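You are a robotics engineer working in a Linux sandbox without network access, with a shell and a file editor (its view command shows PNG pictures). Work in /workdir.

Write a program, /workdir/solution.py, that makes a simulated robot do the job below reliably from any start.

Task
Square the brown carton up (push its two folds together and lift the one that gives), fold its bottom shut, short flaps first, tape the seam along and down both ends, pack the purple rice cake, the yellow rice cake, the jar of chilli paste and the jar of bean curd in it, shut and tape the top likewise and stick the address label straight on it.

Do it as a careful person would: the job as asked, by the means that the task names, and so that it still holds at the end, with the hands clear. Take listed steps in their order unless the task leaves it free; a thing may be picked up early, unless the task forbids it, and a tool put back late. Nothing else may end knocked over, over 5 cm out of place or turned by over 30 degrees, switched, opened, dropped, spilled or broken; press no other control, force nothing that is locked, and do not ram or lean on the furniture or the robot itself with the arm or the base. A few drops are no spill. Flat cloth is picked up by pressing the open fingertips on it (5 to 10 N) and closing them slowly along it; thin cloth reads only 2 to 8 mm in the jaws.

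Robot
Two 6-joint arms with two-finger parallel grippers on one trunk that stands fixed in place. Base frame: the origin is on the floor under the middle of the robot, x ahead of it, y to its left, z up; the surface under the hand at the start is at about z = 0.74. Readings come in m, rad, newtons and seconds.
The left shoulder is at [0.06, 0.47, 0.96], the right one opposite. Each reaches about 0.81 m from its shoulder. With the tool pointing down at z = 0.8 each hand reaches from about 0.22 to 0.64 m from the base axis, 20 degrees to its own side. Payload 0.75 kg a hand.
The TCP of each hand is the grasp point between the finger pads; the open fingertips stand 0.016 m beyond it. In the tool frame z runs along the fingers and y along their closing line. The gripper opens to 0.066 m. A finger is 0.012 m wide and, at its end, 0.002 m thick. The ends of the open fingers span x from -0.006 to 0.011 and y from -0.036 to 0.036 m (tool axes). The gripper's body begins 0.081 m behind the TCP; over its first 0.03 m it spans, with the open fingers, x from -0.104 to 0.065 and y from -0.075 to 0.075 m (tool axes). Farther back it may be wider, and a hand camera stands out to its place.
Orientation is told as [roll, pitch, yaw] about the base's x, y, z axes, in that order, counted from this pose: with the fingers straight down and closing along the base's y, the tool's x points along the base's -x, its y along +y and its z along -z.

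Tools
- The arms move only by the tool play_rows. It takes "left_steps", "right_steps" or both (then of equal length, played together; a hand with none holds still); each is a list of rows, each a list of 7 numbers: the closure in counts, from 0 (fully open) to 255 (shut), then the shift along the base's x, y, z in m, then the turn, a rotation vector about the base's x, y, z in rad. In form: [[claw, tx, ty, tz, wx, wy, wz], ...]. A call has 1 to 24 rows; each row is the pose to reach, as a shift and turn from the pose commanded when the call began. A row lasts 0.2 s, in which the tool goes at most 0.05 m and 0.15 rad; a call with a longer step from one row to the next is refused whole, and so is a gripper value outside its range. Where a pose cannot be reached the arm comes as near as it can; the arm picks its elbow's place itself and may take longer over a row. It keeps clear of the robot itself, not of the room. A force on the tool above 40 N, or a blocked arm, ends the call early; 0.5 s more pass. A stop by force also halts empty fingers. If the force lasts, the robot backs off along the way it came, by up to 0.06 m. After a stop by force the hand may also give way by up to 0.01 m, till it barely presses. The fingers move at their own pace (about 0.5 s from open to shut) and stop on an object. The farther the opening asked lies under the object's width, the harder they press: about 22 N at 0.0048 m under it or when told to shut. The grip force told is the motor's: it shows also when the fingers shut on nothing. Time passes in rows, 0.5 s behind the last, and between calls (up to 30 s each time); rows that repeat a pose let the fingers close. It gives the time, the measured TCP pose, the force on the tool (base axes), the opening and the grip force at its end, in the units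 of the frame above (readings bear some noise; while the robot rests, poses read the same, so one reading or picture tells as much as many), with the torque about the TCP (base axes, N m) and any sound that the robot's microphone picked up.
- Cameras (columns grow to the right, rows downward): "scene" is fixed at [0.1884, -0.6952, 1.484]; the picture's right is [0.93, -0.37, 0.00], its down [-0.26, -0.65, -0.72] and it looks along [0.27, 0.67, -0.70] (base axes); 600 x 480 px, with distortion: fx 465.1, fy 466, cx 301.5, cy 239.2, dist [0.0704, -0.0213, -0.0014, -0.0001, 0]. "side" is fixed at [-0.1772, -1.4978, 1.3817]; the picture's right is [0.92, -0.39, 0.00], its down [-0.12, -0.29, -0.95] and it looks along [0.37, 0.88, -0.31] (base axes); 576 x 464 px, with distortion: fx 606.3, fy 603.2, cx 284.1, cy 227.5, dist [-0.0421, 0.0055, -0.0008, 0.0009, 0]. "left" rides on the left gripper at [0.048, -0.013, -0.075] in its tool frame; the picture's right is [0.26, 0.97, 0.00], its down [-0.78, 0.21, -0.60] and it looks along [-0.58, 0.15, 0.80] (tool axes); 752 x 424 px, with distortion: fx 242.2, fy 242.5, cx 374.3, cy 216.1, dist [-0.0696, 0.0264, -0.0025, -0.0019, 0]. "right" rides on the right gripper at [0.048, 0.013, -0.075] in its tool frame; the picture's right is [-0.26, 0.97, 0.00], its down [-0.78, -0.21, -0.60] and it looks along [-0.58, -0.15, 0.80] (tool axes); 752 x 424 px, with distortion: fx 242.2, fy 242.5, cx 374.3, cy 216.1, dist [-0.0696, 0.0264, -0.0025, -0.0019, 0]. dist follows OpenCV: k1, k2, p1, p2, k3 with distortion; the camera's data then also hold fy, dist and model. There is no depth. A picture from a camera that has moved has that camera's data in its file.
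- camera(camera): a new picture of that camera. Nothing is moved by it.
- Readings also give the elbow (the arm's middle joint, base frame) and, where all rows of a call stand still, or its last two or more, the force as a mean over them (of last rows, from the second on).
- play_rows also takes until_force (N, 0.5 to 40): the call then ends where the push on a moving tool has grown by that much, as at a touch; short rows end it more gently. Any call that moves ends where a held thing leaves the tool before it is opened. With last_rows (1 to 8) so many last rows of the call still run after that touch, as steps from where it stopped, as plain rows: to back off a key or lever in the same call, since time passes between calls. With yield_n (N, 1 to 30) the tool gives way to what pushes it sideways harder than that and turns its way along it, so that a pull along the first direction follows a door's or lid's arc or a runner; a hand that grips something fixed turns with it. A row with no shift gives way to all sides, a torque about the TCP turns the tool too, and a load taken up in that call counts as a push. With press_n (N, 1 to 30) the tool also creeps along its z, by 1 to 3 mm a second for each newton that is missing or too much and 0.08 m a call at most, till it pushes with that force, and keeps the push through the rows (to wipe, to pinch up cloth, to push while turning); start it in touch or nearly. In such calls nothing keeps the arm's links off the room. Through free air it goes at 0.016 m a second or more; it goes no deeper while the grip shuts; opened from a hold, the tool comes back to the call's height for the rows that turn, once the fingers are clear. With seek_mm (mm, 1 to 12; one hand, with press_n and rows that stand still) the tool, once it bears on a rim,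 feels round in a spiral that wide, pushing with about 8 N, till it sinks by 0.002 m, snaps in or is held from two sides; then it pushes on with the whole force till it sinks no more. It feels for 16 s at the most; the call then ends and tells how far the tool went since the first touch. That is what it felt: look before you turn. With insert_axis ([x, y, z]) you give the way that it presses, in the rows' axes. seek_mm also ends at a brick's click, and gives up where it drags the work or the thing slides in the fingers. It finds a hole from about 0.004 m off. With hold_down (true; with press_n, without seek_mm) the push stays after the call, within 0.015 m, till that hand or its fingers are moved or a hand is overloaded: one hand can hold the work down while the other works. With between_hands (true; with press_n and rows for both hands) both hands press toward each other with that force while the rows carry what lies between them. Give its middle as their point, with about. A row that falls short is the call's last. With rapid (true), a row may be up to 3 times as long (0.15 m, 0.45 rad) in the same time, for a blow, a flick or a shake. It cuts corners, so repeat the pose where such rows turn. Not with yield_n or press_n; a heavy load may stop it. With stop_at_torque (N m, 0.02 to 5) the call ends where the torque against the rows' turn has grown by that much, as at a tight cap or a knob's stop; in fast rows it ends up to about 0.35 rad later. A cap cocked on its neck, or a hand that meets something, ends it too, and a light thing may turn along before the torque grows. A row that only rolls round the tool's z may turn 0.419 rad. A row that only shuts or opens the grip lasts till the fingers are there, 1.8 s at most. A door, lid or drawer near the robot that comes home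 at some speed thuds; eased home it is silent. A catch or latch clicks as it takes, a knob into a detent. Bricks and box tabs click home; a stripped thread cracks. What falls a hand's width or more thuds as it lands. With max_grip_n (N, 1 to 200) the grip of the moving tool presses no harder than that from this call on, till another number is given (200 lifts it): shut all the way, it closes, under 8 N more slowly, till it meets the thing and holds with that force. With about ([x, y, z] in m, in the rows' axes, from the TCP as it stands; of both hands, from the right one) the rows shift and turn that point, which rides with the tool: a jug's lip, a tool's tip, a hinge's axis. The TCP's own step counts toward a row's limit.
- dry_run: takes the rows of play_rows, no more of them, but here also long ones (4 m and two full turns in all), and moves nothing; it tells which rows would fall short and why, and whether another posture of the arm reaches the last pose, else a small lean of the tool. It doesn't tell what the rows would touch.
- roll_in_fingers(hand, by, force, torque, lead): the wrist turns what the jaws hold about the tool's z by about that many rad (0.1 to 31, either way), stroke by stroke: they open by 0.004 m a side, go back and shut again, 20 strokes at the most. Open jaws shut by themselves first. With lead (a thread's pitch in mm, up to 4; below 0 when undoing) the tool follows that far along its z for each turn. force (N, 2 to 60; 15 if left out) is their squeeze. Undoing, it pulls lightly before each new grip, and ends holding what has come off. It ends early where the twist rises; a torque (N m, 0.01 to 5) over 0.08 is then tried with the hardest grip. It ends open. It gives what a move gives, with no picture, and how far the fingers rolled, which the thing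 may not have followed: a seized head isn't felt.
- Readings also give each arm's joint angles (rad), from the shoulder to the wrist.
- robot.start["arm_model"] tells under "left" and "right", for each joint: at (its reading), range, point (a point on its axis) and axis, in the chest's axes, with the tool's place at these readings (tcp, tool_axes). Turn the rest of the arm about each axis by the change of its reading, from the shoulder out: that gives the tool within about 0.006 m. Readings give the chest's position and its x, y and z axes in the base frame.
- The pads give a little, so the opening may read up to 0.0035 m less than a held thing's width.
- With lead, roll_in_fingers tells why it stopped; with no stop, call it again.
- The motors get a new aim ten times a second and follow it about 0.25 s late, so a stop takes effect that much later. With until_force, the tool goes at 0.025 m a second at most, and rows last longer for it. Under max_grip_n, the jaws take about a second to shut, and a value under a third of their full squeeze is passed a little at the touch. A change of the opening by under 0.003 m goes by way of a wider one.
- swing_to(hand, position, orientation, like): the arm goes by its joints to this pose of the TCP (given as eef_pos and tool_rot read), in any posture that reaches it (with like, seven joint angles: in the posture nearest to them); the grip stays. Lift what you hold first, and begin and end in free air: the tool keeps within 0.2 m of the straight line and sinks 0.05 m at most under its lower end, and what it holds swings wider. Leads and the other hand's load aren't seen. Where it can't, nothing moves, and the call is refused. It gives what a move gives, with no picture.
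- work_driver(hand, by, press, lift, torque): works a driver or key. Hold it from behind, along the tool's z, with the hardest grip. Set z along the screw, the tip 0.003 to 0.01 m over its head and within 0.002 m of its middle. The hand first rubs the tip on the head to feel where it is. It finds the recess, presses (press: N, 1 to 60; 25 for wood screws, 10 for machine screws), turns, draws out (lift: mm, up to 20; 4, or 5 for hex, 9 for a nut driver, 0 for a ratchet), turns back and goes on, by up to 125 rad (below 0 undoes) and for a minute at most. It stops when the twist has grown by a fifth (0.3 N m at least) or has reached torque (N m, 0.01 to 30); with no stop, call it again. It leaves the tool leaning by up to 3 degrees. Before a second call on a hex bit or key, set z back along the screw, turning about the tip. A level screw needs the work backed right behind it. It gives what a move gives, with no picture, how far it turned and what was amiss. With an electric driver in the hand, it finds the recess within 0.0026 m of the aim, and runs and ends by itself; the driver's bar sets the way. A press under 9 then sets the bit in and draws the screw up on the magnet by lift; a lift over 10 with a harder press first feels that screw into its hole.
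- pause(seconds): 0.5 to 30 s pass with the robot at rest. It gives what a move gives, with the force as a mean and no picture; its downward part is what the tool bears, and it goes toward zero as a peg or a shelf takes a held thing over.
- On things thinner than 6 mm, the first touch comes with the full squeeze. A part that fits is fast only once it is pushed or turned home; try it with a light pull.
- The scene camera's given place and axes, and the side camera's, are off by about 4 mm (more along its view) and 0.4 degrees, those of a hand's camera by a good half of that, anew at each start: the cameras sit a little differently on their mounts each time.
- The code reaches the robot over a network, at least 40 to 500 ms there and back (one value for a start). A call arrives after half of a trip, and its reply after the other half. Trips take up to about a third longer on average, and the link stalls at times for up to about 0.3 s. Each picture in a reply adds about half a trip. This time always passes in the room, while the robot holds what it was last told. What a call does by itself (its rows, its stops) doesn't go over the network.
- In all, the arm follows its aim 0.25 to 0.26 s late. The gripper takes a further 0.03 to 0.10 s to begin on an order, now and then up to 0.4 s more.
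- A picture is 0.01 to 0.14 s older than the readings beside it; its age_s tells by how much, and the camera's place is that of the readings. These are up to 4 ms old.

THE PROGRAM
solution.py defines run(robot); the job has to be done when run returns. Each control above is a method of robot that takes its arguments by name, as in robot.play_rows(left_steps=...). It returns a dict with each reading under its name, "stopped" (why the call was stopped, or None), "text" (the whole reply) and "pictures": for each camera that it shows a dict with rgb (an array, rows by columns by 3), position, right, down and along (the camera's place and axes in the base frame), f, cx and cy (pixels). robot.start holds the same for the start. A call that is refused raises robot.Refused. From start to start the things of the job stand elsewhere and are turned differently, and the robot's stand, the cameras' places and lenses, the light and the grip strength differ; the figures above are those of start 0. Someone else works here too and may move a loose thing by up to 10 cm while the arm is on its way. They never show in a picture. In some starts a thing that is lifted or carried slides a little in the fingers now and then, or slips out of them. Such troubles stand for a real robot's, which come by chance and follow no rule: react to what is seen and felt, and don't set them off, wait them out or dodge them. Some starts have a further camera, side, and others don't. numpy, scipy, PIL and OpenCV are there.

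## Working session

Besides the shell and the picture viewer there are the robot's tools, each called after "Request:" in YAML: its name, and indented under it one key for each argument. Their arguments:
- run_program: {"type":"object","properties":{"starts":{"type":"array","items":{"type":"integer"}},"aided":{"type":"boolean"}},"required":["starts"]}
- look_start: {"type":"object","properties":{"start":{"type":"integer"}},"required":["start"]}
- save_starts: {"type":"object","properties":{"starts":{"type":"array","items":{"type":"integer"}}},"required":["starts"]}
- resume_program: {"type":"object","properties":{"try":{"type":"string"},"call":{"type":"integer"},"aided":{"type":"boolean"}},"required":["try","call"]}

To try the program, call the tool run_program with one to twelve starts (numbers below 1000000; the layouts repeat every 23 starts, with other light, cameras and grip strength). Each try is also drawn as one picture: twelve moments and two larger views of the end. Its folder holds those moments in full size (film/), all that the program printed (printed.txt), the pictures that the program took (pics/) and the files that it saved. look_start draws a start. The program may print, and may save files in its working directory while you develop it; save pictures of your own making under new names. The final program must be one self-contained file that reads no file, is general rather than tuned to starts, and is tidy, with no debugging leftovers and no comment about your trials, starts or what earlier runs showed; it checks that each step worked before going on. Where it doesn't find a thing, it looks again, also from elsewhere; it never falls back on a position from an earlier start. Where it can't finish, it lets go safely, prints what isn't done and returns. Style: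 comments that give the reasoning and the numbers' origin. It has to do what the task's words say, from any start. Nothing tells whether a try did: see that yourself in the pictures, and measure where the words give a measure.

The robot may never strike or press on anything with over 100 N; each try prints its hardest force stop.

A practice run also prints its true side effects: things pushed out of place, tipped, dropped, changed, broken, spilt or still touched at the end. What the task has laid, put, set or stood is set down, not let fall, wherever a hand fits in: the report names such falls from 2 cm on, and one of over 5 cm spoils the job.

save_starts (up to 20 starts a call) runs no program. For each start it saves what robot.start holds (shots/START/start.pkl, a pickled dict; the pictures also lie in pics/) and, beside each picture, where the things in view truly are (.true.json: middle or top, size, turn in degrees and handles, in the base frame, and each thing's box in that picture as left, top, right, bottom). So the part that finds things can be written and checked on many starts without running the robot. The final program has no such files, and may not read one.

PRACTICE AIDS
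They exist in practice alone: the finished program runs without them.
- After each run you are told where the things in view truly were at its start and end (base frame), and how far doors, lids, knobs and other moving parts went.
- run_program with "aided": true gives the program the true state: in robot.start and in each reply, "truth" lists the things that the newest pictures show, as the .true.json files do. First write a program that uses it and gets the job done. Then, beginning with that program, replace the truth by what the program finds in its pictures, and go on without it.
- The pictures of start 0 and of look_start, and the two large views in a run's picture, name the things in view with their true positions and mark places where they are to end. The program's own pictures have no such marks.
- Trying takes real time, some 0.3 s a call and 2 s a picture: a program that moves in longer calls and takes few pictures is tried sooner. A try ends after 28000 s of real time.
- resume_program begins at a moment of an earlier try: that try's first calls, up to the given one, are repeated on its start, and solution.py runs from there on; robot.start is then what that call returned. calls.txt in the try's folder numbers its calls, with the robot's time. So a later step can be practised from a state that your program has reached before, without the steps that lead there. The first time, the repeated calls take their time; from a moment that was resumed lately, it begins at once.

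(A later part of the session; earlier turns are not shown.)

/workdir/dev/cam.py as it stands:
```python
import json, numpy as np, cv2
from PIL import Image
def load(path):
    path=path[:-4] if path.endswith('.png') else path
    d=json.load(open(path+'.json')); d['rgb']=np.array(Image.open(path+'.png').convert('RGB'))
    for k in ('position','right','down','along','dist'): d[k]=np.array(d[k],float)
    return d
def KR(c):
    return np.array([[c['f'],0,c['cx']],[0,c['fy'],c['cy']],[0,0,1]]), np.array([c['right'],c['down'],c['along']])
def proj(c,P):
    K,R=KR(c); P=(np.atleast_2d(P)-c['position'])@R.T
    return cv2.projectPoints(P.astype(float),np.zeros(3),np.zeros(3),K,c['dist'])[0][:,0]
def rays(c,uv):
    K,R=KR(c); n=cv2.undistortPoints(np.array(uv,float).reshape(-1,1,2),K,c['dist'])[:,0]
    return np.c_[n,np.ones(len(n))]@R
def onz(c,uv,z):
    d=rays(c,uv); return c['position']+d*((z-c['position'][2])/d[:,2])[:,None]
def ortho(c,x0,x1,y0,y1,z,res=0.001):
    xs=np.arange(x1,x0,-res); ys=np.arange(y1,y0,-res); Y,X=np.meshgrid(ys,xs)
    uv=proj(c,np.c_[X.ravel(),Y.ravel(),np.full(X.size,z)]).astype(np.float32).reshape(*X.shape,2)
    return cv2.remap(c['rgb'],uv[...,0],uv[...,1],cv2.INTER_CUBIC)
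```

```bash
cd /workdir && cat dev/harness.py dev/stages.py dev/watch.py dev/dryall.sh; cat src/job.py; (JOLT=1 dev/dryall.sh > /tmp/dryall.txt 2>&1 &) 
```

```text
"""development harness: logs against the truth, marks for resuming"""
import sys, os, pickle, traceback, time
sys.path[:0]=['/workdir/src','/workdir/dev']
from eyes import *
import eyes, motion
np.set_printoptions(precision=3, suppress=True, linewidth=200)
class Tap:
    """wraps the robot: keeps the time and the truth"""
    def __init__(s,robot):
        s._r=robot; s.start=robot.start; s.t=robot.start.get('time',0); s.truth={}; s.fresh={}; s.take(robot.start); s.Refused=getattr(robot,'Refused',Exception); s.calls=0
    grip={}
    def take(s,r):
        s.grip.update({k:r[k+'_grip_force'] for k in ('left','right') if k+'_grip_force' in r})
        for t in r.get('truth') or []: k=t['name'].replace('brown carton ',''); s.truth[k]=t; s.fresh[k]=s.t
    def __getattr__(s,name):
        def call(**k):
            r=getattr(s._r,name)(**k); s.t=r.get('time',s.t); s.take(r); s.calls+=1
            if r.get('stopped'): log('!',caller(),r['stopped'][:200])
            for l in r['text'].split('\n'):
                if 'as far as' in l: trace('!',caller(),l[:120])
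            return r
        return call
TAP=None
def mm(e): return ','.join('%d'%round(x*1e3) for x in e)
def trace(*a):
    with open('trace.txt','a') as f: print('%4.0f'%TAP.t,*a,file=f)
def log(*a): print('%4.0f'%TAP.t,*a); trace(*a)
def caller():
    f=[f for f in traceback.extract_stack() if ('/src/' in f.filename or 'solution' in f.filename) and 'motion' not in f.filename and f.name[0]!='<'][-1]; return '%s:%d'%(f.name,f.lineno)
def now(k): return TAP.truth.get(k) if TAP.fresh.get(k,-9)>=TAP.t-0.01 else None
def true_place(name):
    if name=='flat carton':
        t=now('brown carton')
        if not t: return None
        return np.r_[(vec(*t['centre'])+turn(Z,t['yaw'])@X*0.085)[:2],t['yaw']]
    t=now({'tape gun':'red tape gun','label feeder':'address label'}.get(name,name))
    return t and np.r_[t['centre'][:2],t['yaw']+(0 if 'gun' in name else 90)]
def angles(): return ' '.join('%s=%.0f'%(''.join(w[0] for w in k.split()),v['now']) for k,v in sorted(TAP.truth.items()) if 'now' in v and now(k))
def state(w,tag='',to=log,arms=None): to(tag,' | '.join('%s p%s e%s F%s w%.0f'%(a.name[0],','.join('%.1f'%x for x in a.point(a.goal.point)*1e3),mm(-a.behind()),mm(a.force/1e3),a.width*1e3)+(' g%.0f'%TAP.grip[a.name] if a.held else '') for a in arms or w.arms))
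def save_picture(name,ims,c=3):
    import vis; vis.sheet(ims,c,1,name)
def install():
    find=Worker.find
    def logged_find(w,thing,views,within=None,trusted=None):
        f=find(w,thing,views,within,trusted); t=true_place(thing.name)
        if not f: log('find',thing.name,'NOT FOUND',t)
        else:
            p=thing.place.values
            (log if t is not None and np.linalg.norm(p[:2]-t[:2])>(0.012 if within else 0.035) else trace)('find',thing.name,p.round(2),'' if t is None else 'err %s,%.0f'%(mm(p[:2]-t[:2]),0 if 'jar' in thing.name else wrap(p[2]-t[2],180)),'' if f is True else '%d/%.2f'%(f.support,f.agreement))
        return f
    Worker.find=logged_find
    fc=Worker.fit_carton
    def logged_fit(w,views,shape,guess,spread,trusted=False):
        try: f=fc(w,views,shape,guess,spread,trusted)
        except Failed: log('carton fit FAILED',guess[0],now('brown carton'),angles()); raise
        t=now('brown carton'); e=''
        if t:
            P=Place(*f.values[:3]); l=P.local(vec(*t['centre'])); e='true u%d v%d yaw%.0f tilt%d'%(l[0]*1e3,(l[1]-np.sign(l[1])*0.085*(t['tilt']>45))*1e3,wrap(t['yaw']-P.yaw,180),t['tilt'])
        (log if f.agreement<0.66 else trace)('carton',f.values[:2],f.values[2:].round(),'%d/%.2f'%(f.support,f.agreement),e,angles()); return f
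    Worker.fit_carton=logged_fit
    move=Robot.move
    def logged_move(w,paths,**k):
        try: return move(w,paths,**k)
        finally: state(w,'#%d %s'%(TAP.calls,caller()),trace,list(listed(paths)))
    Robot.move=logged_move
    init=Failed.__init__
    def logged_init(e,*a):
        init(e,*a)
        if 'cannot reach' not in a[0]: log('(%s) %s'%(caller(),a[0]))
    Failed.__init__=logged_init
    route=Room.route
    def logged_route(room,arm,way,*a,**k):
        r=route(room,arm,way,*a,**k)
        if room.miss>0.012: log('route of',arm.name,'short by %.0f mm'%(room.miss*1e3),'in',[f.name for f in traceback.extract_stack()[-6:-2] if f.name not in('<dictcomp>','travel')][-2:])
        return r
    Room.route=logged_route
VERBOSE=[True]
def run_stages(robot,stages,make,resume=None,until=None,tries=3):
    """stages: [(name,function)]; resume=(run folder, stage name done)"""
    global TAP
    install(); marks={}
    if resume:
        resume,prepare=resume[:2],resume[2:]
        marks=pickle.load(open('/workdir/%s/marks.pkl'%resume[0],'rb')); t,blob=marks[resume[1]]; w=loads(blob)
        TAP=w.robot=Tap(robot); TAP.t,TAP.calls=t; names=[n for n,_ in stages]; stages=stages[names.index(resume[1])+1:]
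        for f in prepare: f(w)
    else:
        TAP=Tap(robot); w=make(TAP)
    for name,stage in stages:
        import job
        for k in range(tries):
            try: stage(w); break
            except Exception as e:
                log('FAILED in',name,'' if isinstance(e,Failed) and 'cannot reach' not in str(e) else repr(e),*['%s:%d'%(os.path.basename(f.filename)[:-3],f.lineno) for f in traceback.extract_tb(e.__traceback__) if '/src/' in f.filename and 'motion' not in f.filename]); state(w,to=trace)
                w.look(*w.arms); trace(angles())
                if k==tries-1 or not isinstance(e,Failed): return w
                job.let_go(w)
        if name in('tape1','tape2','label','pack'): w.look(*w.arms)
        trace('done',name); print('%s@%d'%(name,TAP.calls),end=' '); marks[name]=((TAP.t,TAP.calls),dumps(w)); pickle.dump(marks,open('marks.pkl','wb'))
        if name==until: break
    return w
def dumps(w):
    d=dict(w.__dict__); d.pop('robot'); d['things']={k:t.place for k,t in w.things.items()}
    for k in ('flat','gun','feeder','goods','leaflet'): d.pop(k)
    return pickle.dumps(d)
def slim(v): return dict(rgb=v.rgb,position=v.position,axes=v.axes,lens=v.lens,dist=v.dist,pivot=v.pivot,mount=getattr(v.mount,'name','scene'),cast=(chroma(v.rgb)[0]-v.shade)[0,0])
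def fat(d,arms={}):
    arm=None if d['mount']=='scene' else arms.setdefault(d['mount'],Arm.__new__(Arm))
    if arm: arm.p=d['pivot']; arm.name=d['mount']
    v=View(dict(rgb=d['rgb'],position=d['position'],right=d['axes'][0],down=d['axes'][1],along=d['axes'][2],f=d['lens'][0,0],fy=d['lens'][1,1],cx=d['lens'][0,2],cy=d['lens'][1,2],dist=d['dist']),d['cast'],arm); v.pivot=d['pivot']; return v
def dump(name,obj): pickle.dump(obj,open('%s_%d.pkl'%(name,TAP.calls),'wb'))
def loads(blob):
    d=pickle.loads(blob); w=Worker.__new__(Worker); places=d.pop('things'); w.__dict__.update(d)
    w.things={t.name:t for t in things_of_the_job()}
    for k,p in places.items(): w.things[k].place=p
    w.flat,w.gun,*_,w.leaflet,w.feeder=w.things.values(); w.goods=[t for n,t in w.things.items() if 'cake' in n or 'jar' in n]
    return w
def true_gun(w):
    """the gun's true origin and axes from the truth, near to the hand's reading"""
    g=now('red tape gun')
    if not g: return None
    c=vec(*g['centre']); h=vec(*g['handles'][0])-c; G0=w.right.R@frame(lean(X,54),X).T
    def pose(x): return rot(x[:3])@G0@rot(Y*x[3])
    def f(x):
        G=pose(x)
        return np.r_[(G@vec(-0.093,-0.0175,0)-h)/0.0006,(np.degrees(np.arccos(G[2,2]))-g['tilt'])/0.4,wrap(heading(G[:,0])-g['yaw'])*np.hypot(*G[:2,0])/0.4,x[:3]/0.06,x[3]/0.5]
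    return c,pose(least_squares(f,np.zeros(4)).x)
def true_carton(w):
    t=now('brown carton'); P=w.carton.place
    if not t: return None
    l=P.local(vec(*t['centre'])); Q=Place(*t['centre'][:2],P.yaw+wrap(t['yaw']-P.yaw,180))
    return Q.moved(v=-np.sign(l[1])*0.085)
def true_roller(w):
    """roller in the true carton's axes from its rim, and the gun's roll/yaw against the carton"""
    g,P=true_gun(w),true_carton(w)
    if g is None or P is None: return None
    a=g[1][:,2]@P.axes
    return P.local(g[0]+g[1]@ROLLER)-Z*w.carton.rim,np.degrees(np.arcsin(a[[0,2]])),round(np.degrees(np.arctan2(g[1][:,0]@P.u,-g[1][2,0])))
from harness import *
from job import *
STAGES=[('survey',Worker.survey),('clear',clear_the_place),('square',square_up),('stand',stand_on_its_top),('bottom',fold_bottom),('tape1',tape_shut),
        ('over',turn_over),('pack',pack),('top',fold_top),('tape2',tape_shut),('label',stick_label)]
"""extra logging against the truth"""
from stages import *
import tape, harness
def watch(stroke=True,flaps=False):
    al=tape.Stroke.align
    def align(s,w,rolling=False):
        lk=w.look; got=[]; w.look=lambda *a: got.append(lk(*a)) or got[-1]
        pre=dict(carton=copy.deepcopy(w.carton),p=w.right.p,R=w.right.R,point=w.right.goal.point,in_hand=s.in_hand.copy(),rolling=rolling,lp=w.left.p,lR=w.left.R)
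        try: return align2(s,w,rolling)
        finally:
            del w.look; P=true_carton(w)
            dump('align',dict(pre,views=[slim(v) for v in got[0]],gun=true_gun(w),true=P and P.values,angles=angles()))
    def align2(s,w,rolling=False):
        r0=s.roller.copy(); here=lambda: w.right.point(w.right.goal.point+s.roller-r0); before=here(); r=al(s,w,rolling); t=true_roller(w)
        loc=lambda p: w.carton.place.local(p)-Z*w.carton.rim
        trace('align'+'R'*rolling,'moved',mm(loc(here())-loc(before)),'left over',t and mm(t[0]-loc(here())),'true',t and (mm(t[0]),t[2])); return r
    gb=tape.gap_between_flaps
    def gap(view,carton):
        r=gb(view,carton); P=true_carton(type('W',(),dict(carton=carton))); trace('gap',mm([r]),'true carton off',P and mm(carton.place.local(P.at(-0.08))-vec(-0.08,0,0))); return r
    tape.gap_between_flaps=gap
    tape.Stroke.align=align
    bs=tape.bare_spots
    def bare(w):
        b=bs(w); (log if b else trace)('bare',[mm(x) for x in b]); return b
    tape.bare_spots=bare
    mv=Robot.move
    def watched(w,paths,**k):
        r=mv(w,paths,**k); c=caller()
        if stroke and c.startswith(('lay_','roll_on')) and w.right in listed(paths) and w.right.goal.push.any() and traceback.extract_stack()[-2].name!='bear' and not c.startswith('lay_far'):
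            w.look(); t=true_roller(w); trace('   true',c,t and (mm(t[0]),t[1].round(),t[2]),'w%.1f'%(w.right.width*1e3),now('brown carton') and (mm(now('brown carton')['centre']),now('brown carton')['tilt']),'')
        if c.startswith('start_short') and (k.get('hold') or flaps):
            w.look(); P=true_carton(w); log('   flaps',c,P and (mm(w.carton.place.local(P.centre)[:2]),round(wrap(P.yaw-w.carton.place.yaw,180))),(now('brown carton') or {}).get('tilt'),angles())
        return r
    Robot.move=watched
    import label
    sl=label.see_label
    def see(w,shape,spread,views):
        r=sl(w,shape,spread,views); t=now('address label'); P=true_carton(w)
        log('label',None if r is None else (mm(r[:3] if len(r)>3 else r[:2]),(r[3:] if len(r)>3 else r[2:]).round()),'true',t and P and (mm(P.local(vec(*t['centre']))-Z*w.carton.rim),round(wrap(t['yaw']-P.yaw,180)),t['tilt'])); return r
    label.see_label=see
#!/bin/bash
cd /workdir; (python3 dev/dry.py 0 1 2 3 4 5 6 7 8 9 10 > /tmp/d1.txt 2>&1 &  python3 dev/dry.py 11 12 13 14 15 16 17 18 19 20 21 22 > /tmp/d2.txt 2>&1; wait); cat /tmp/d1.txt /tmp/d2.txt | cut -c1-${1:-420}
from label import *

# ---------------------------------------------------------------- the job

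STEPS = [("finding the things", Worker.survey), ("clearing the place", clear_the_place),
         ("squaring the carton up", square_up), ("standing it on its top", stand_on_its_top),
         ("folding the bottom", fold_bottom), ("taping the bottom", tape_shut), ("turning it over", turn_over),
         ("packing", pack), ("folding the top", fold_top), ("taping the top", tape_shut), ("sticking the label on", stick_label)]
TRIES = 6


def let_go(w):
    """Draw both hands back and set down what they hold."""
    w.withdraw()
    for _ in range(2):
        try:
            if w.left.held:
                set_aside(w, w.left.held, packing_pitch(w.left.held))
            if w.right.held:
                put_gun_back(w)
            return
        except (Failed, w.robot.Refused):
            w.withdraw()


def attempt(w, name, step):
    """Each step begins with a look at how things are, so after a trouble it is simply begun anew."""
    for _ in range(TRIES):
        try:
            step(w)
            return True
        except (Failed, w.robot.Refused) as trouble:
            print("Trouble with %s: %s." % (name, trouble))
            let_go(w)
    return False


def run(robot):
    w = Worker(robot)
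    for number, (name, step) in enumerate(STEPS):
        if not attempt(w, name, step):
            print("Not done: %s." % ", ".join(name for name, _ in STEPS[number:]))
            return
    print("The carton is packed, taped and labelled.")
```

```bash
cd /workdir && cat dev/t_fallen.py dev/show.py dev/tr.sh; grep -n "carton\|FAILED\|stays" runs/091_start59/trace.txt | tail -50 | cut -c1-220; sed -n 1,5p runs/091_start59/calls.txt
```

```text
import sys,glob,os; sys.path[:0]=['/workdir/dev','/workdir/src']
from vis import *
from eyes import *
def views(run,ns):
    d='/workdir/runs/'+run.replace('_','_start'); out=[]
    for n in ns:
        f=glob.glob(d+'/pics/%03d_*.png'%n)[0]; name=f.split('_')[-1]
        out.append(run_view(f,colour_cast(cam.load(d+'/pics/000_'+name)['rgb'])))
    return out
ims=[]
for run,ns,true in [('091_57',(601,602),(0.55,-0.399,160)),('091_57',(604,605),(0.55,-0.399,160)),('091_57',(617,618),(0.498,-0.379,0)),('091_57',(620,621),(0.498,-0.379,0)),('091_57',(608,),(0.55,-0.399,160)),('091_61',(392,393),(0.449,-0.513,137)),('091_61',(395,396),(0.449,-0.513,137)),('091_61',(398,399),(0.449,-0.513,137)),('091_61',(367,),None)]:
    V=views(run,ns); g=Gun(); g.fall(); p=g.search(V)
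    if p is None: print(run,ns,'none'); continue
    out=''
    for s in GUN_POSES:
        g.face=s; f=Thing.fit(g,V,[p]); out+=' %d:%d/%.2f'%(s.roll,f.support,f.agreement)
    f=g.fit(V,[p]); print(run,ns,true,p.values.round(3),'->',f.values.round(3),g.shape.roll,out)
    ims.append(draw(f.corrected(V[-1]),f.parts))
sheet(ims,3,0.6)
#!/usr/bin/env python3
"""show.py RUN_START pattern [n0 n1] [-c classes]: montage of a run's pictures"""
import sys,glob,os; sys.path[:0]=['/workdir/dev']
from vis import *
import argparse
ap=argparse.ArgumentParser(); ap.add_argument('run'); ap.add_argument('n',nargs='*'); ap.add_argument('-c',type=int,default=3); ap.add_argument('-s',type=float,default=0.65); ap.add_argument('-k',action='store_true'); a=ap.parse_args()
d=glob.glob('/workdir/runs/%s'%a.run.replace('_','_start'))[0]; fs=sorted(glob.glob(d+'/pics/*.png'),key=lambda f:int(os.path.basename(f).split('_')[0]))
if not a.n: print(' '.join(os.path.basename(f)[:-4].replace('_left','l').replace('_right','r').replace('_scene','s') for f in fs)); sys.exit()
sel=[]
for n in a.n:
    if ':' in n: sel+=fs[slice(*[int(x) if x else None for x in n.replace('m','-').split(':')])]
    else: sel+=[f for f in fs if int(os.path.basename(f).split('_')[0])==int(n)]
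ims=[]
for f in sel:
    name=f.split('_')[-1]; first=[g for g in fs if g.endswith(name)][0]; v=run_view(f,colour_cast(cam.load(first)['rgb']))
    for k in (False,True)[:1+a.k]:
        im=np.ascontiguousarray(draw(v,classes=k)); cv2.putText(im,os.path.basename(f)[:-4],(4,18),0,0.6,(255,0,255),2); ims.append(im)
sheet(ims,a.c,a.s)
#!/bin/bash
# tr.sh RUN_START pattern
grep -E "$2" /workdir/runs/${1/_/_start}/trace.txt | cut -c1-${3:-200}
57: 117 find flat carton [  0.43  -0.08 -99.15] err 1,3,1 454/0.97
71: 135 (part_the_layers:89) the carton's layers did not part
77: 145 find flat carton [  0.43  -0.07 -98.1 ] err 1,10,1 430/1.00
79: 149 find flat carton [  0.43  -0.07 -98.13] err 0,5,1 477/0.97
95: 170 (part_the_layers:89) the carton's layers did not part
101: 180 find flat carton [  0.43  -0.06 -96.74] err 0,9,0 435/1.00
109: 195 find flat carton [   0.44   -0.07 -101.09] err 1,13,-0 409/0.99
111: 199 find flat carton [   0.43   -0.07 -101.13] err 0,7,-0 424/0.98
137: 241 carton [ 0.433 -0.106] [-99.  30.] 350/0.96 true u9 v3 yaw0 tilt2 bbf=0 btf=-1 bw=153 fbf=1 lbf=0 ltf=0 lw=27 rbf=0 rtf=2 rw=27
160: 291 carton [ 0.432 -0.123] [-95.  91.] 322/0.90 true u9 v0 yaw0 tilt0 bbf=0 btf=-1 bw=87 fbf=1 lbf=0 ltf=0 lw=93 rbf=0 rtf=1 rw=93
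165: 306 carton [ 0.439 -0.127] [-92.  91.] 298/0.89 true u6 v3 yaw-0 tilt0 bbf=1 btf=-1 bw=88 lbf=0 ltf=0 lw=92 rbf=0 rtf=1 rw=92
179: 338 carton [ 0.394 -0.08 ] [-94.  -6.  -0.  -1.   1.   1.] 518/0.83 true u19 v-1 yaw-1 tilt90 bbf=1 bw=83 fbf=1 lbf=0 ltf=0 lw=97 rbf=1 rtf=1 rw=97
182: 341 carton [ 0.395 -0.079] [-94.  -7.  -1.  -1.   1.   1.] 483/0.81 true u20 v-3 yaw-1 tilt90 bbf=1 bw=83 fbf=1 lbf=0 ltf=0 lw=97 rbf=1 rtf=1 rw=97
192: 360 carton [ 0.428 -0.038] [-28.  12.  -1.  -0.   2.   2.] 480/0.83 true u-17 v-6 yaw-0 tilt90 bbf=1 bw=102 fbf=1 ftf=1 lbf=0 ltf=0 lw=78 rbf=1 rw=78
201: 382 carton [ 0.403 -0.023] [-31.  18.  -1.  -1.   2.   3.] 464/0.86 true u-24 v-7 yaw-0 tilt90 bbf=1 bw=108 fbf=1 ftf=1 lbf=0 ltf=0 lw=72 rbf=1 rw=72
210: 409 carton [ 0.423 -0.007] [-34.   7.  -1.   1. -32. -12.] 486/0.89 true u-9 v-11 yaw0 tilt90 bbf=-11 bw=98 fbf=-31 ftf=-1 lbf=1 ltf=0 lw=82 rbf=1 rw=82
221: 432 carton [ 0.387 -0.067] [-91.   5.  -1.   1. -31. -13.] 475/0.77 true u0 v0 yaw-0 tilt90 bbf=-11 bw=95 fbf=-31 lbf=1 ltf=0 lw=85 rbf=1 rtf=1 rw=85
237: 482 carton [ 0.399 -0.066] [-92.  -0.  90.  90. -32. -13.] 441/0.79 true u10 v-2 yaw1 tilt90 bbf=-11 bw=89 fbf=-31 lbf=96 ltf=0 lw=91 rbf=90 rtf=1 rw=91
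247: 503 carton [ 0.386 -0.066] [-31.   2.  90.  90. -31. -12.] 481/0.82 true u0 v-10 yaw0 tilt90 bbf=-11 bw=92 fbf=-30 ftf=-0 lbf=95 ltf=0 lw=88 rbf=90 rw=88
257: 533 carton [ 0.383 -0.065] [-29.   1.  90.  90.  52.  52.] 405/0.87 true u1 v-14 yaw1 tilt90 bbf=53 bw=91 fbf=53 ftf=-0 lbf=95 ltf=0 lw=89 rbf=90 rw=89
258: 533 carton [ 0.381 -0.066] [-28.   1.  90.  90.  54.  54.] 566/0.84 true u2 v-12 yaw0 tilt90 bbf=53 bw=91 fbf=53 ftf=-0 lbf=95 ltf=0 lw=89 rbf=90 rw=89
275: 579 gap 7 true carton off 2,-13,0
360: 738 carton [ 0.378 -0.054] [-29.   1.  90.  90.  90.  90.] 407/0.88 true u3 v-10 yaw0 tilt90 bbf=90 bw=91 fbf=90 ftf=-0 lbf=95 ltf=0 lw=89 rbf=93 rw=89
361: 738 carton [ 0.378 -0.054] [-29.   1.  90.  90.  90.  90.] 406/0.88 true u3 v-10 yaw0 tilt90 bbf=90 bw=91 fbf=90 ftf=-0 lbf=95 ltf=0 lw=89 rbf=93 rw=89
375: 784 carton [ 0.4   -0.015] [-34.  -1.   0.  -1.  -2.   0.] 546/0.87 true u2 v-10 yaw-0 tilt90 btf=1 bw=91 fbf=90 ftf=-1 ltf=0 lw=89 rbf=92 rtf=1 rw=89
382: 807 carton [ 0.417 -0.   ] [-39.  -1.  -1.   0. -32. -13.] 513/0.82 true u0 v-10 yaw1 tilt90 btf=-12 bw=91 fbf=90 ftf=-31 ltf=0 lw=89 rbf=92 rtf=1 rw=89
436: 931 carton [ 0.416 -0.001] [-38.  -0.  -0.   1. -31. -11.] 473/0.79 true u1 v-10 yaw-0 tilt90 btf=-12 bw=91 fbf=90 ftf=-31 ltf=0 lw=89 rbf=90 rtf=1 rw=89
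439: 937 carton [0.414 0.002] [-38.  -0.  -1.   0. -31. -11.] 490/0.82 true u4 v-11 yaw-0 tilt90 btf=-12 bw=91 fbf=90 ftf=-31 ltf=0 lw=89 rbf=90 rtf=1 rw=89
464:1011 carton [0.407 0.006] [-36.  -0.  90.  90.  52.  -0.] 431/0.92 true u3 v-8 yaw0 tilt90 btf=53 bw=90 fbf=90 ftf=52 ltf=88 lw=90 rbf=90 rtf=88 rw=90
465:1011 carton [0.407 0.008] [-36.  -0.  90.  90.  53. -15.] 486/0.75 true u3 v-9 yaw-0 tilt90 btf=53 bw=90 fbf=90 ftf=52 ltf=88 lw=90 rbf=90 rtf=88 rw=90
481:1053 carton [0.409 0.007] [-37.   0.  90.  90.  52.  -0.] 440/0.92 true u2 v-7 yaw1 tilt90 btf=53 bw=90 fbf=90 ftf=52 ltf=88 lw=90 rbf=90 rtf=88 rw=90
482:1053 carton [0.409 0.01 ] [-37.  -0.  90.  90.  54. -10.] 495/0.76 true u2 v-10 yaw1 tilt90 btf=53 bw=90 fbf=90 ftf=52 ltf=88 lw=90 rbf=90 rtf=88 rw=90
497:1093 carton [0.41  0.009] [-38.   0.  90.  90.  52.  -0.] 437/0.92 true u2 v-5 yaw1 tilt90 btf=53 bw=90 fbf=90 ftf=52 ltf=88 lw=90 rbf=90 rtf=88 rw=90
498:1093 carton [0.411 0.012] [-38.  -0.  90.  90.  54. -14.] 504/0.77 true u3 v-8 yaw1 tilt90 btf=53 bw=90 fbf=90 ftf=52 ltf=88 lw=90 rbf=90 rtf=88 rw=90
512:1129 (check_long_flaps:68) a long flap stays up
513:1129 FAILED in tape2  tape:315 fold:68
521:1142 carton [0.412 0.011] [-39.   0.  90.  90.  52.  -0.] 435/0.92 true u3 v-5 yaw1 tilt90 btf=53 bw=90 fbf=90 ftf=52 ltf=88 lw=90 rbf=90 rtf=88 rw=90
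522:1142 carton [0.412 0.015] [-38.   0.  90.  90.  54. -13.] 494/0.77 true u3 v-8 yaw0 tilt90 btf=53 bw=90 fbf=90 ftf=52 ltf=88 lw=90 rbf=90 rtf=88 rw=90
537:1182 carton [0.412 0.015] [-39.   0.  90.  90.  52.  -0.] 433/0.91 true u4 v-5 yaw0 tilt90 btf=53 bw=90 fbf=90 ftf=52 ltf=88 lw=90 rbf=90 rtf=88 rw=90
538:1182 carton [0.414 0.016] [-39.   0.  90.  90.  54. -13.] 496/0.76 true u4 v-7 yaw0 tilt90 btf=53 bw=90 fbf=90 ftf=52 ltf=88 lw=90 rbf=90 rtf=88 rw=90
554:1224 carton [0.414 0.016] [-40.   0.  90.  90.  52.  -0.] 429/0.91 true u3 v-5 yaw1 tilt90 btf=53 bw=90 fbf=90 ftf=52 ltf=88 lw=90 rbf=90 rtf=88 rw=90
555:1224 carton [0.415 0.019] [-40.  -0.  90.  90.  54. -11.] 492/0.75 true u3 v-7 yaw1 tilt90 btf=53 bw=90 fbf=90 ftf=52 ltf=88 lw=90 rbf=90 rtf=88 rw=90
570:1261 (check_long_flaps:68) a long flap stays up
571:1261 FAILED in tape2  tape:315 fold:68
579:1274 carton [0.416 0.02 ] [-41.  -0.  90.  90.  52.  52.] 413/0.93 true u4 v-6 yaw1 tilt90 btf=53 bw=90 fbf=90 ftf=52 ltf=88 lw=90 rbf=90 rtf=88 rw=90
580:1274 carton [0.418 0.024] [-41.  -0.  90.  90.  53.  53.] 561/0.90 true u5 v-9 yaw1 tilt90 btf=53 bw=90 fbf=90 ftf=52 ltf=88 lw=90 rbf=90 rtf=88 rw=90
596:1318 gap 8 true carton off 5,-11,0
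699:1502 carton [0.42  0.022] [-40.  -0.  90.  90.  90.  90.] 453/0.98 true u3 v-10 yaw0 tilt90 btf=90 bw=90 fbf=90 ftf=90 ltf=90 lw=90 rbf=90 rtf=90 rw=90
700:1502 carton [0.42  0.023] [-40.  -0.  90.  90.  90.  90.] 454/0.99 true u4 v-10 yaw0 tilt90 btf=90 bw=90 fbf=90 ftf=90 ltf=90 lw=90 rbf=90 rtf=90 rw=90
725:1545 FAILED in label  label:98
1 2.6 s play_rows
2 2.8 s camera
3 3.2 s camera
4 5.8 s play_rows
5 6.1 s camera
```

```bash
cd /workdir && cat src/sight.py
```

```text
from core import *

# ---------------------------------------------------------------- pictures

DARK, LIGHT, GREEN, BROWN, CREAM, ORANGE, YELLOW, RED, PURPLE, PRINT = range(10)
# Typical (log red/green, log blue/green) of each surface once the greys are balanced.
SHADES = [(LIGHT, 0, 0), (LIGHT, 0.08, 0.08), (GREEN, -0.23, -0.17), (BROWN, 0.2, -0.25), (BROWN, 0.23, -0.42),
          (CREAM, 0.04, -0.21), (ORANGE, 0.42, -0.55), (ORANGE, 0.39, -0.85), (YELLOW, 0.14, -0.78),
          (YELLOW, 0.19, -1.2), (RED, 0.75, -0.08), (RED, 1.1, -0.2), (PURPLE, 0.33, 0.33), (PRINT, -0.55, -0.45)]


def chroma(rgb):
    light = np.log(cv2.GaussianBlur(rgb.astype(np.float32), (0, 0), 0.8) + 4)
    return light[..., [0, 2]] - light[..., [1]], light[..., 1]


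def colour_cast(rgb):
    """The chroma of the picture's greys: walls, the robot and its fingers."""
    shade, light = chroma(rgb)
    shade, cast = shade[light > 3.6], np.zeros(2)
    for radius in (0.2, 0.12, 0.08):
        cast = np.median(shade[np.linalg.norm(shade - cast, axis=1) < radius], axis=0)
    return cast


def grow(mask, pixels):
    """The mask widened, or with a negative count narrowed, by so many pixels."""
    disc = cv2.getStructuringElement(cv2.MORPH_ELLIPSE, (2 * abs(pixels) + 1,) * 2)
    return (cv2.dilate if pixels > 0 else cv2.erode)(mask.astype(np.uint8), disc) > 0


def blobs(mask, least):
    """The mask's connected pieces of at least so many pixels, the largest first."""
    count, labels, stats, _ = cv2.connectedComponentsWithStats(mask.astype(np.uint8))
    return [labels == k for k in 1 + np.argsort(-stats[1:, 4]) if stats[k, 4] >= least]


class View:
    """A picture with its camera and the colour class of each pixel."""

    def __init__(self, picture, cast, arm=None):
        self.rgb, self.mount = picture["rgb"], arm or "scene"
        self.position = vec(*picture["position"])
        self.axes = np.array([picture["right"], picture["down"], picture["along"]], float)
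        self.lens = vec([picture["f"], 0, picture["cx"]], [0, picture.get("fy", picture["f"]), picture["cy"]], [0, 0, 1])
        self.dist = vec(*picture.get("dist", (0,) * 5))
        self.f = picture["f"]
        self.pivot = arm.p if arm else self.position
        shade, self.light = chroma(self.rgb)
        self.shade = shade - cast.astype(np.float32)
        gaps = [(self.shade[..., 0] - a) ** 2 + (self.shade[..., 1] - b) ** 2 for _, a, b in SHADES]
        self.colour = np.array([name for name, _, _ in SHADES])[np.argmin(gaps, axis=0)]
        self.colour[(self.light < 3.1) & (self.colour != RED) | (self.light < 4.5) & (self.colour == LIGHT)] = DARK

    def shows(self, *colours):
        return np.isin(self.colour, colours)

    def rays(self, pixels):
        flat = cv2.undistortPoints(np.array(pixels, float).reshape(-1, 1, 2), self.lens, self.dist)[:, 0]
        rays = np.column_stack([flat, np.ones(len(flat))]) @ self.axes
        return rays / np.linalg.norm(rays, axis=1, keepdims=True)

    def on_level(self, pixels, z):
        rays = self.rays(pixels)
        return self.position + rays * ((z - self.position[2]) / np.minimum(rays[:, 2], -1e-3))[:, None]

    def project(self, points):
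        """The pixels of the points; those behind the camera or far to its side land outside the picture."""
        local = (np.reshape(points, (-1, 3)) - self.position) @ self.axes.T
        x, y = (local[:, :2] / np.maximum(local[:, 2:], 1e-6)).T
        r2 = np.minimum(x * x + y * y, 4.0)
        k1, k2, p1, p2, _ = self.dist
        scale = 1 + k1 * r2 + k2 * r2 * r2
        flat = np.column_stack([x * scale + 2 * p1 * x * y + p2 * (r2 + 2 * x * x),
                                y * scale + 2 * p2 * x * y + p1 * (r2 + 2 * y * y)])
        return np.where(r2[:, None] < 4.0, flat * np.diag(self.lens)[:2] + self.lens[:2, 2], -1e4)

    def sample(self, image, points, outside=0):
        """The image's values at the points."""
        x, y = np.round(self.project(points)).astype(int).T
        inside = (x >= 0) & (y >= 0) & (x < image.shape[1]) & (y < image.shape[0])
        values = np.full((len(x), *image.shape[2:]), outside, image.dtype)
        values[inside] = image[y[inside], x[inside]]
        return values.reshape(np.shape(points)[:-1] + image.shape[2:])

    def corrected(self, error):
        """The same picture with its camera turned about the pivot and shifted."""
        view, R = copy.copy(self), rot(error[:3])
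        view.position, view.axes = self.pivot + error[3:] + R @ (self.position - self.pivot), self.axes @ R.T
        return view

    def outside(self, parts, rays):
        """By how many pixels each ray passes outside the convex parts; negative inside."""
        distance = np.full(len(rays), np.inf)
        for points in parts:
            faces = ConvexHull(np.vstack([points - self.position, np.zeros(3)])).equations
            sides = faces[np.abs(faces[:, 3]) < 1e-9, :3]
            if len(sides):
                distance = np.minimum(distance, (rays @ sides.T).max(axis=1))
        return np.minimum(distance, 1) * self.f

    def silhouette(self, parts, margin=0):
        """The pixels that the parts cover, widened by a margin in pixels."""
        height, width = self.colour.shape
        grid = np.stack(np.meshgrid(np.arange(1.5, width, 4), np.arange(1.5, height, 4)), axis=-1)
        distance = self.outside(parts, self.rays(grid)).reshape(grid.shape[:2])
        return cv2.resize(distance, None, fx=4, fy=4)[:height, :width] < margin

    def outline(self, mask, behind=(GREEN,), count=240):
        """Pixels along the mask's border, which of them border on what can only lie behind the thing,
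        and the choice of a model's parts that they outline."""
        to_mask, to_ground = (cv2.distanceTransform((~region).astype(np.uint8), cv2.DIST_L2, 5)
                              for region in (mask, grow(grow(self.shows(*behind) & ~mask, -1), 1)))
        # Blur leaves a fringe of mixed colour; the true edge runs along its middle.
        fringe = to_mask + to_ground < 6.5
        contours, _ = cv2.findContours((mask | fringe & (to_mask < to_ground)).astype(np.uint8),
                                       cv2.RETR_EXTERNAL, cv2.CHAIN_APPROX_NONE)
        pixels = np.vstack([contour[:, 0] for contour in contours] + [np.zeros((0, 2), int)])
        pixels = pixels[::len(pixels) // count + 1]
        return self, pixels, to_ground[pixels[:, 1], pixels[:, 0]] < 3.5, list

    def cut_edges(self, within, count=80):
        """The same for the ends of a carton's flaps. They show the corrugation, which has contrast in all directions."""
        rows, columns = np.gradient(self.light)
        a, b, c = (cv2.GaussianBlur(product, (0, 0), 1.6) for product in (rows * rows, columns * columns, rows * columns))
        contrast = np.sqrt(np.maximum((a + b) / 2 - np.hypot((a - b) / 2, c), 0))
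        least = max(0.018, 3 * np.median(contrast[within]))
        pixels = np.argwhere(within & (contrast > least) & (contrast > 0.8 * cv2.dilate(contrast, np.ones((5, 5)))))[:, ::-1]
        pixels = pixels[::max(len(pixels) // count + 1, 4)]
        return self, pixels, np.ones(len(pixels), bool), lambda parts: [flap[1::2] for flap in parts[1:]]


class Fit:
    """A model laid over its outlines in one or more pictures.

    shape(*values) gives the model as convex point sets. The values begin at `guess` and are expected
    within `spread` of it. Each camera's pose error is an unknown too, within what the task states;
    the result is told as the `trusted` arm's readings would tell it."""

    def __init__(self, shape, guess, spread, outlines, trusted=None):
        outlines = [outline for outline in outlines if len(outline[1]) > 8]
        mounts = list(dict.fromkeys(view.mount for view, *_ in outlines))
        scales = np.reshape([[0.05] * 3 + [0.0005 if mount is trusted else 0.006] * 2 + [0.004] if isinstance(mount, Arm)
                             else [0.005] * 6 for mount in mounts], (-1, 6))
        rays = [view.rays(pixels) for view, pixels, *_ in outlines]
        owner = [mounts.index(view.mount) for view, *_ in outlines]
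        sure = np.concatenate([outline[2] for outline in outlines] + [np.zeros(0, bool)])
        guess, spread, size = vec(*guess), vec(*spread), len(guess)
        own = np.repeat(owner, [len(ray) for ray in rays])[:, None] == np.arange(len(mounts))

        def misses(x, nudge=0):
            """How far outside the model each border pixel lies; as such it is half a pixel inside."""
            parts, errors = shape(*(guess + x[:size] * spread)), (x[size:].reshape(-1, 6) + nudge) * scales
            return np.concatenate([view.corrected(errors[k]).outside(choice(parts), ray @ rot(errors[k, :3]).T) + 0.6
                                   for (view, _, _, choice), ray, k in zip(outlines, rays, owner)] + [np.zeros(0)])

        # Gauss-Newton steps in units of the spreads, with ever less weight on pixels that lie far off.
        x, unknowns = np.zeros(size + scales.size), np.eye(size + scales.size)
        gap = misses(x)
        for tolerance in (16, 12, 8, 6, 4, 3, 2, 1.5, 1.5, 1.5) if outlines else ():
            by_value = np.array([misses(x + 0.01 * nudge) - gap for nudge in unknowns[:size]]).T
            by_error = np.array([misses(x, 0.01 * nudge) - gap for nudge in np.eye(6)]).T
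            slopes = np.hstack([by_value, (own[:, :, None] * by_error[:, None]).reshape(len(gap), -1)]) / 0.01
            # A border on what may hide the thing only has to lie within it.
            weights = 0.36 * (sure | (gap > 0)) / (tolerance ** 2 + gap ** 2)
            x = x - np.linalg.solve(slopes.T * weights @ slopes + unknowns, slopes.T * weights @ gap + x)
            gap = misses(x)
        self.values = guess + x[:size] * spread
        self.parts = shape(*self.values)
        self.errors = dict(zip(mounts, x[size:].reshape(-1, 6) * scales))
        self.agreeing = sure & (np.abs(gap) < 2.5)
        self.support = int(self.agreeing.sum())
        self.agreement = self.support / max((sure | (gap > 2.5)).sum(), 1)

    def corrected(self, view):
        return view.corrected(self.errors.get(view.mount, np.zeros(6)))


# ---------------------------------------------------------------- shapes

def box(centre, axes, size):
    signs = np.array(list(itertools.product((-0.5, 0.5), repeat=3)))
    return centre + (signs * size) @ np.transpose(axes)


def drum(centre, axes, rings):
    """A round body about the third axis, from its (height, radius) rings."""
    c, s = cos_sin(np.arange(0, 360, 15))
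    return centre + np.vstack([np.column_stack([c * r, s * r, 0 * c + h]) for h, r in rings]) @ np.transpose(axes)
```

```bash
cd /workdir && ls runs/091_start59/pics | sed -n 1,12p; f=$(ls runs/091_start59/pics/*_left.json | sed -n 20p); cat $f | head -c 900; echo; cat dev/vis.py | head -40; cat /tmp/dryall.txt
```

```text
000_left.json
000_left.png
000_right.json
000_right.png
000_scene.json
000_scene.png
000_side.json
000_side.png
002_left.json
002_left.png
003_right.json
003_right.png
{"position": [0.2659, 0.1493, 1.2034], "right": [0.7602, 0.6439, -0.0858], "down": [0.4198, -0.3861, 0.8214], "along": [0.4959, -0.6605, -0.5638], "f": 242.2, "cx": 374.3, "cy": 216.1, "fy": 242.5, "dist": [-0.0696, 0.0264, -0.0025, -0.0019, 0], "model": "radial", "age_s": 0.105}
import sys,json,glob,pickle; sys.path[:0]=['/workdir/dev','/workdir/src']
from sight import *; from truth import things,flat
import cam
from PIL import Image
np.set_printoptions(precision=3,suppress=True,linewidth=200)
PAL=np.array([[0,0,0],[255,255,255],[0,140,0],[150,100,50],[255,240,170],[255,120,0],[255,255,0],[255,0,0],[160,0,200],[0,255,200]],np.uint8)
def start_views(s):
    st=pickle.load(open('/workdir/shots/%d/start.pkl'%s,'rb')); V={}
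    for k,p in st['pictures'].items(): V[k]=View(p,colour_cast(p['rgb']),Arm(k,st) if k in('left','right') else None)
    return V
def run_view(path,cast=None):
    p=cam.load(path); name=path.split('_')[-1].split('.')[0]; arm=None
    if name in('left','right'):
        st=pickle.load(open('/workdir/shots/0/start.pkl','rb')); arm=ARMS.setdefault(name,Arm(name,st)); c=st['pictures'][name]
        A0=np.array([c['right'],c['down'],c['along']]); a0=Arm(name,st); A=np.array([p['right'],p['down'],p['along']])
        arm.R=A.T@A0@a0.R; arm.p=p['position']+A.T@A0@(a0.p-c['position'])
    return View(p,colour_cast(p['rgb']) if cast is None else cast,arm)
ARMS={}
def draw(view,parts=None,outline=None,classes=False,error=None):
    im=PAL[view.colour] if classes else (255*(view.rgb/255)**0.75).astype(np.uint8)
    if parts is not None:
        m=(view if error is None else view.corrected(error)).silhouette(parts); im[m&~grow(m,-1)]=(0,255,255)
    if outline is not None:
        for (x,y),s in zip(*outline[1:3]): im[y,x]=(255,0,255) if s else (0,0,255)
    return im
def sheet(ims,c=3,s=1,o='/workdir/pics/t.png'):
    ims=[cv2.resize(i,None,fx=s,fy=s,interpolation=cv2.INTER_AREA if s<1 else cv2.INTER_NEAREST) for i in ims]
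    h=max(i.shape[0] for i in ims); w=max(i.shape[1] for i in ims); r=-(-len(ims)//c); W=np.zeros((h*r,w*c,3),np.uint8)
    for k,i in enumerate(ims): W[k//c*h:k//c*h+i.shape[0],k%c*w:k%c*w+i.shape[1]]=i
    Image.fromarray(W).save(o); print(W.shape)
```

```bash
cd /workdir && grep -hE "carton .* 90\. +90\. +(52|-?0)\. +(52|-?0)\.\]" runs/08*/trace.txt runs/09*/trace.txt -H | grep -vE "52\. +52\.\]" | cut -c1-200 | head -30; cat /tmp/dryall.txt
```

```text
runs/088_start36/trace.txt: 490 carton [ 0.313 -0.029] [-25.  -0.  90.  90.  -0.  52.] 285/0.86 true u8 v-2 yaw-0 tilt90 bbf=90 bw=88 fbf=90 ftf=-0 lbf=94 ltf=0 lw=92 rbf=90 rw=92
runs/088_start36/trace.txt:1046 carton [ 0.39  -0.003] [-33.   1.  90.  90.  52.  -0.] 494/0.95 true u2 v-7 yaw1 tilt90 btf=53 bw=89 fbf=90 ftf=53 ltf=88 lw=91 rbf=90 rtf=88 rw=91
runs/088_start41/trace.txt: 567 carton [ 0.378 -0.052] [-35.   4.  90.  90.  52.   0.] 344/0.88 true u0 v-5 yaw-0 tilt90 bbf=53 bw=92 fbf=53 ftf=2 lbf=95 ltf=0 lw=88 rbf=90 rw=88
runs/088_start41/trace.txt: 644 carton [ 0.385 -0.048] [-35.   3.  90.  90.  52.  -0.] 390/0.94 true u-1 v-7 yaw0 tilt90 bbf=53 bw=92 fbf=54 ftf=2 lbf=95 ltf=0 lw=88 rbf=91 rw=88
runs/091_start59/trace.txt:1011 carton [0.407 0.006] [-36.  -0.  90.  90.  52.  -0.] 431/0.92 true u3 v-8 yaw0 tilt90 btf=53 bw=90 fbf=90 ftf=52 ltf=88 lw=90 rbf=90 rtf=88 rw=90
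runs/091_start59/trace.txt:1053 carton [0.409 0.007] [-37.   0.  90.  90.  52.  -0.] 440/0.92 true u2 v-7 yaw1 tilt90 btf=53 bw=90 fbf=90 ftf=52 ltf=88 lw=90 rbf=90 rtf=88 rw=90
runs/091_start59/trace.txt:1093 carton [0.41  0.009] [-38.   0.  90.  90.  52.  -0.] 437/0.92 true u2 v-5 yaw1 tilt90 btf=53 bw=90 fbf=90 ftf=52 ltf=88 lw=90 rbf=90 rtf=88 rw=90
runs/091_start59/trace.txt:1142 carton [0.412 0.011] [-39.   0.  90.  90.  52.  -0.] 435/0.92 true u3 v-5 yaw1 tilt90 btf=53 bw=90 fbf=90 ftf=52 ltf=88 lw=90 rbf=90 rtf=88 rw=90
runs/091_start59/trace.txt:1182 carton [0.412 0.015] [-39.   0.  90.  90.  52.  -0.] 433/0.91 true u4 v-5 yaw0 tilt90 btf=53 bw=90 fbf=90 ftf=52 ltf=88 lw=90 rbf=90 rtf=88 rw=90
runs/091_start59/trace.txt:1224 carton [0.414 0.016] [-40.   0.  90.  90.  52.  -0.] 429/0.91 true u3 v-5 yaw1 tilt90 btf=53 bw=90 fbf=90 ftf=52 ltf=88 lw=90 rbf=90 rtf=88 rw=90
runs/091_start60/trace.txt: 367 carton [ 0.343 -0.131] [-30.   4.  90.  90.  52.  -0.] 347/0.78 true u-5 v3 yaw1 tilt90 bbf=2 bw=92 fbf=34 ftf=0 lbf=97 ltf=-0 lw=88 rbf=88 rw=88
```

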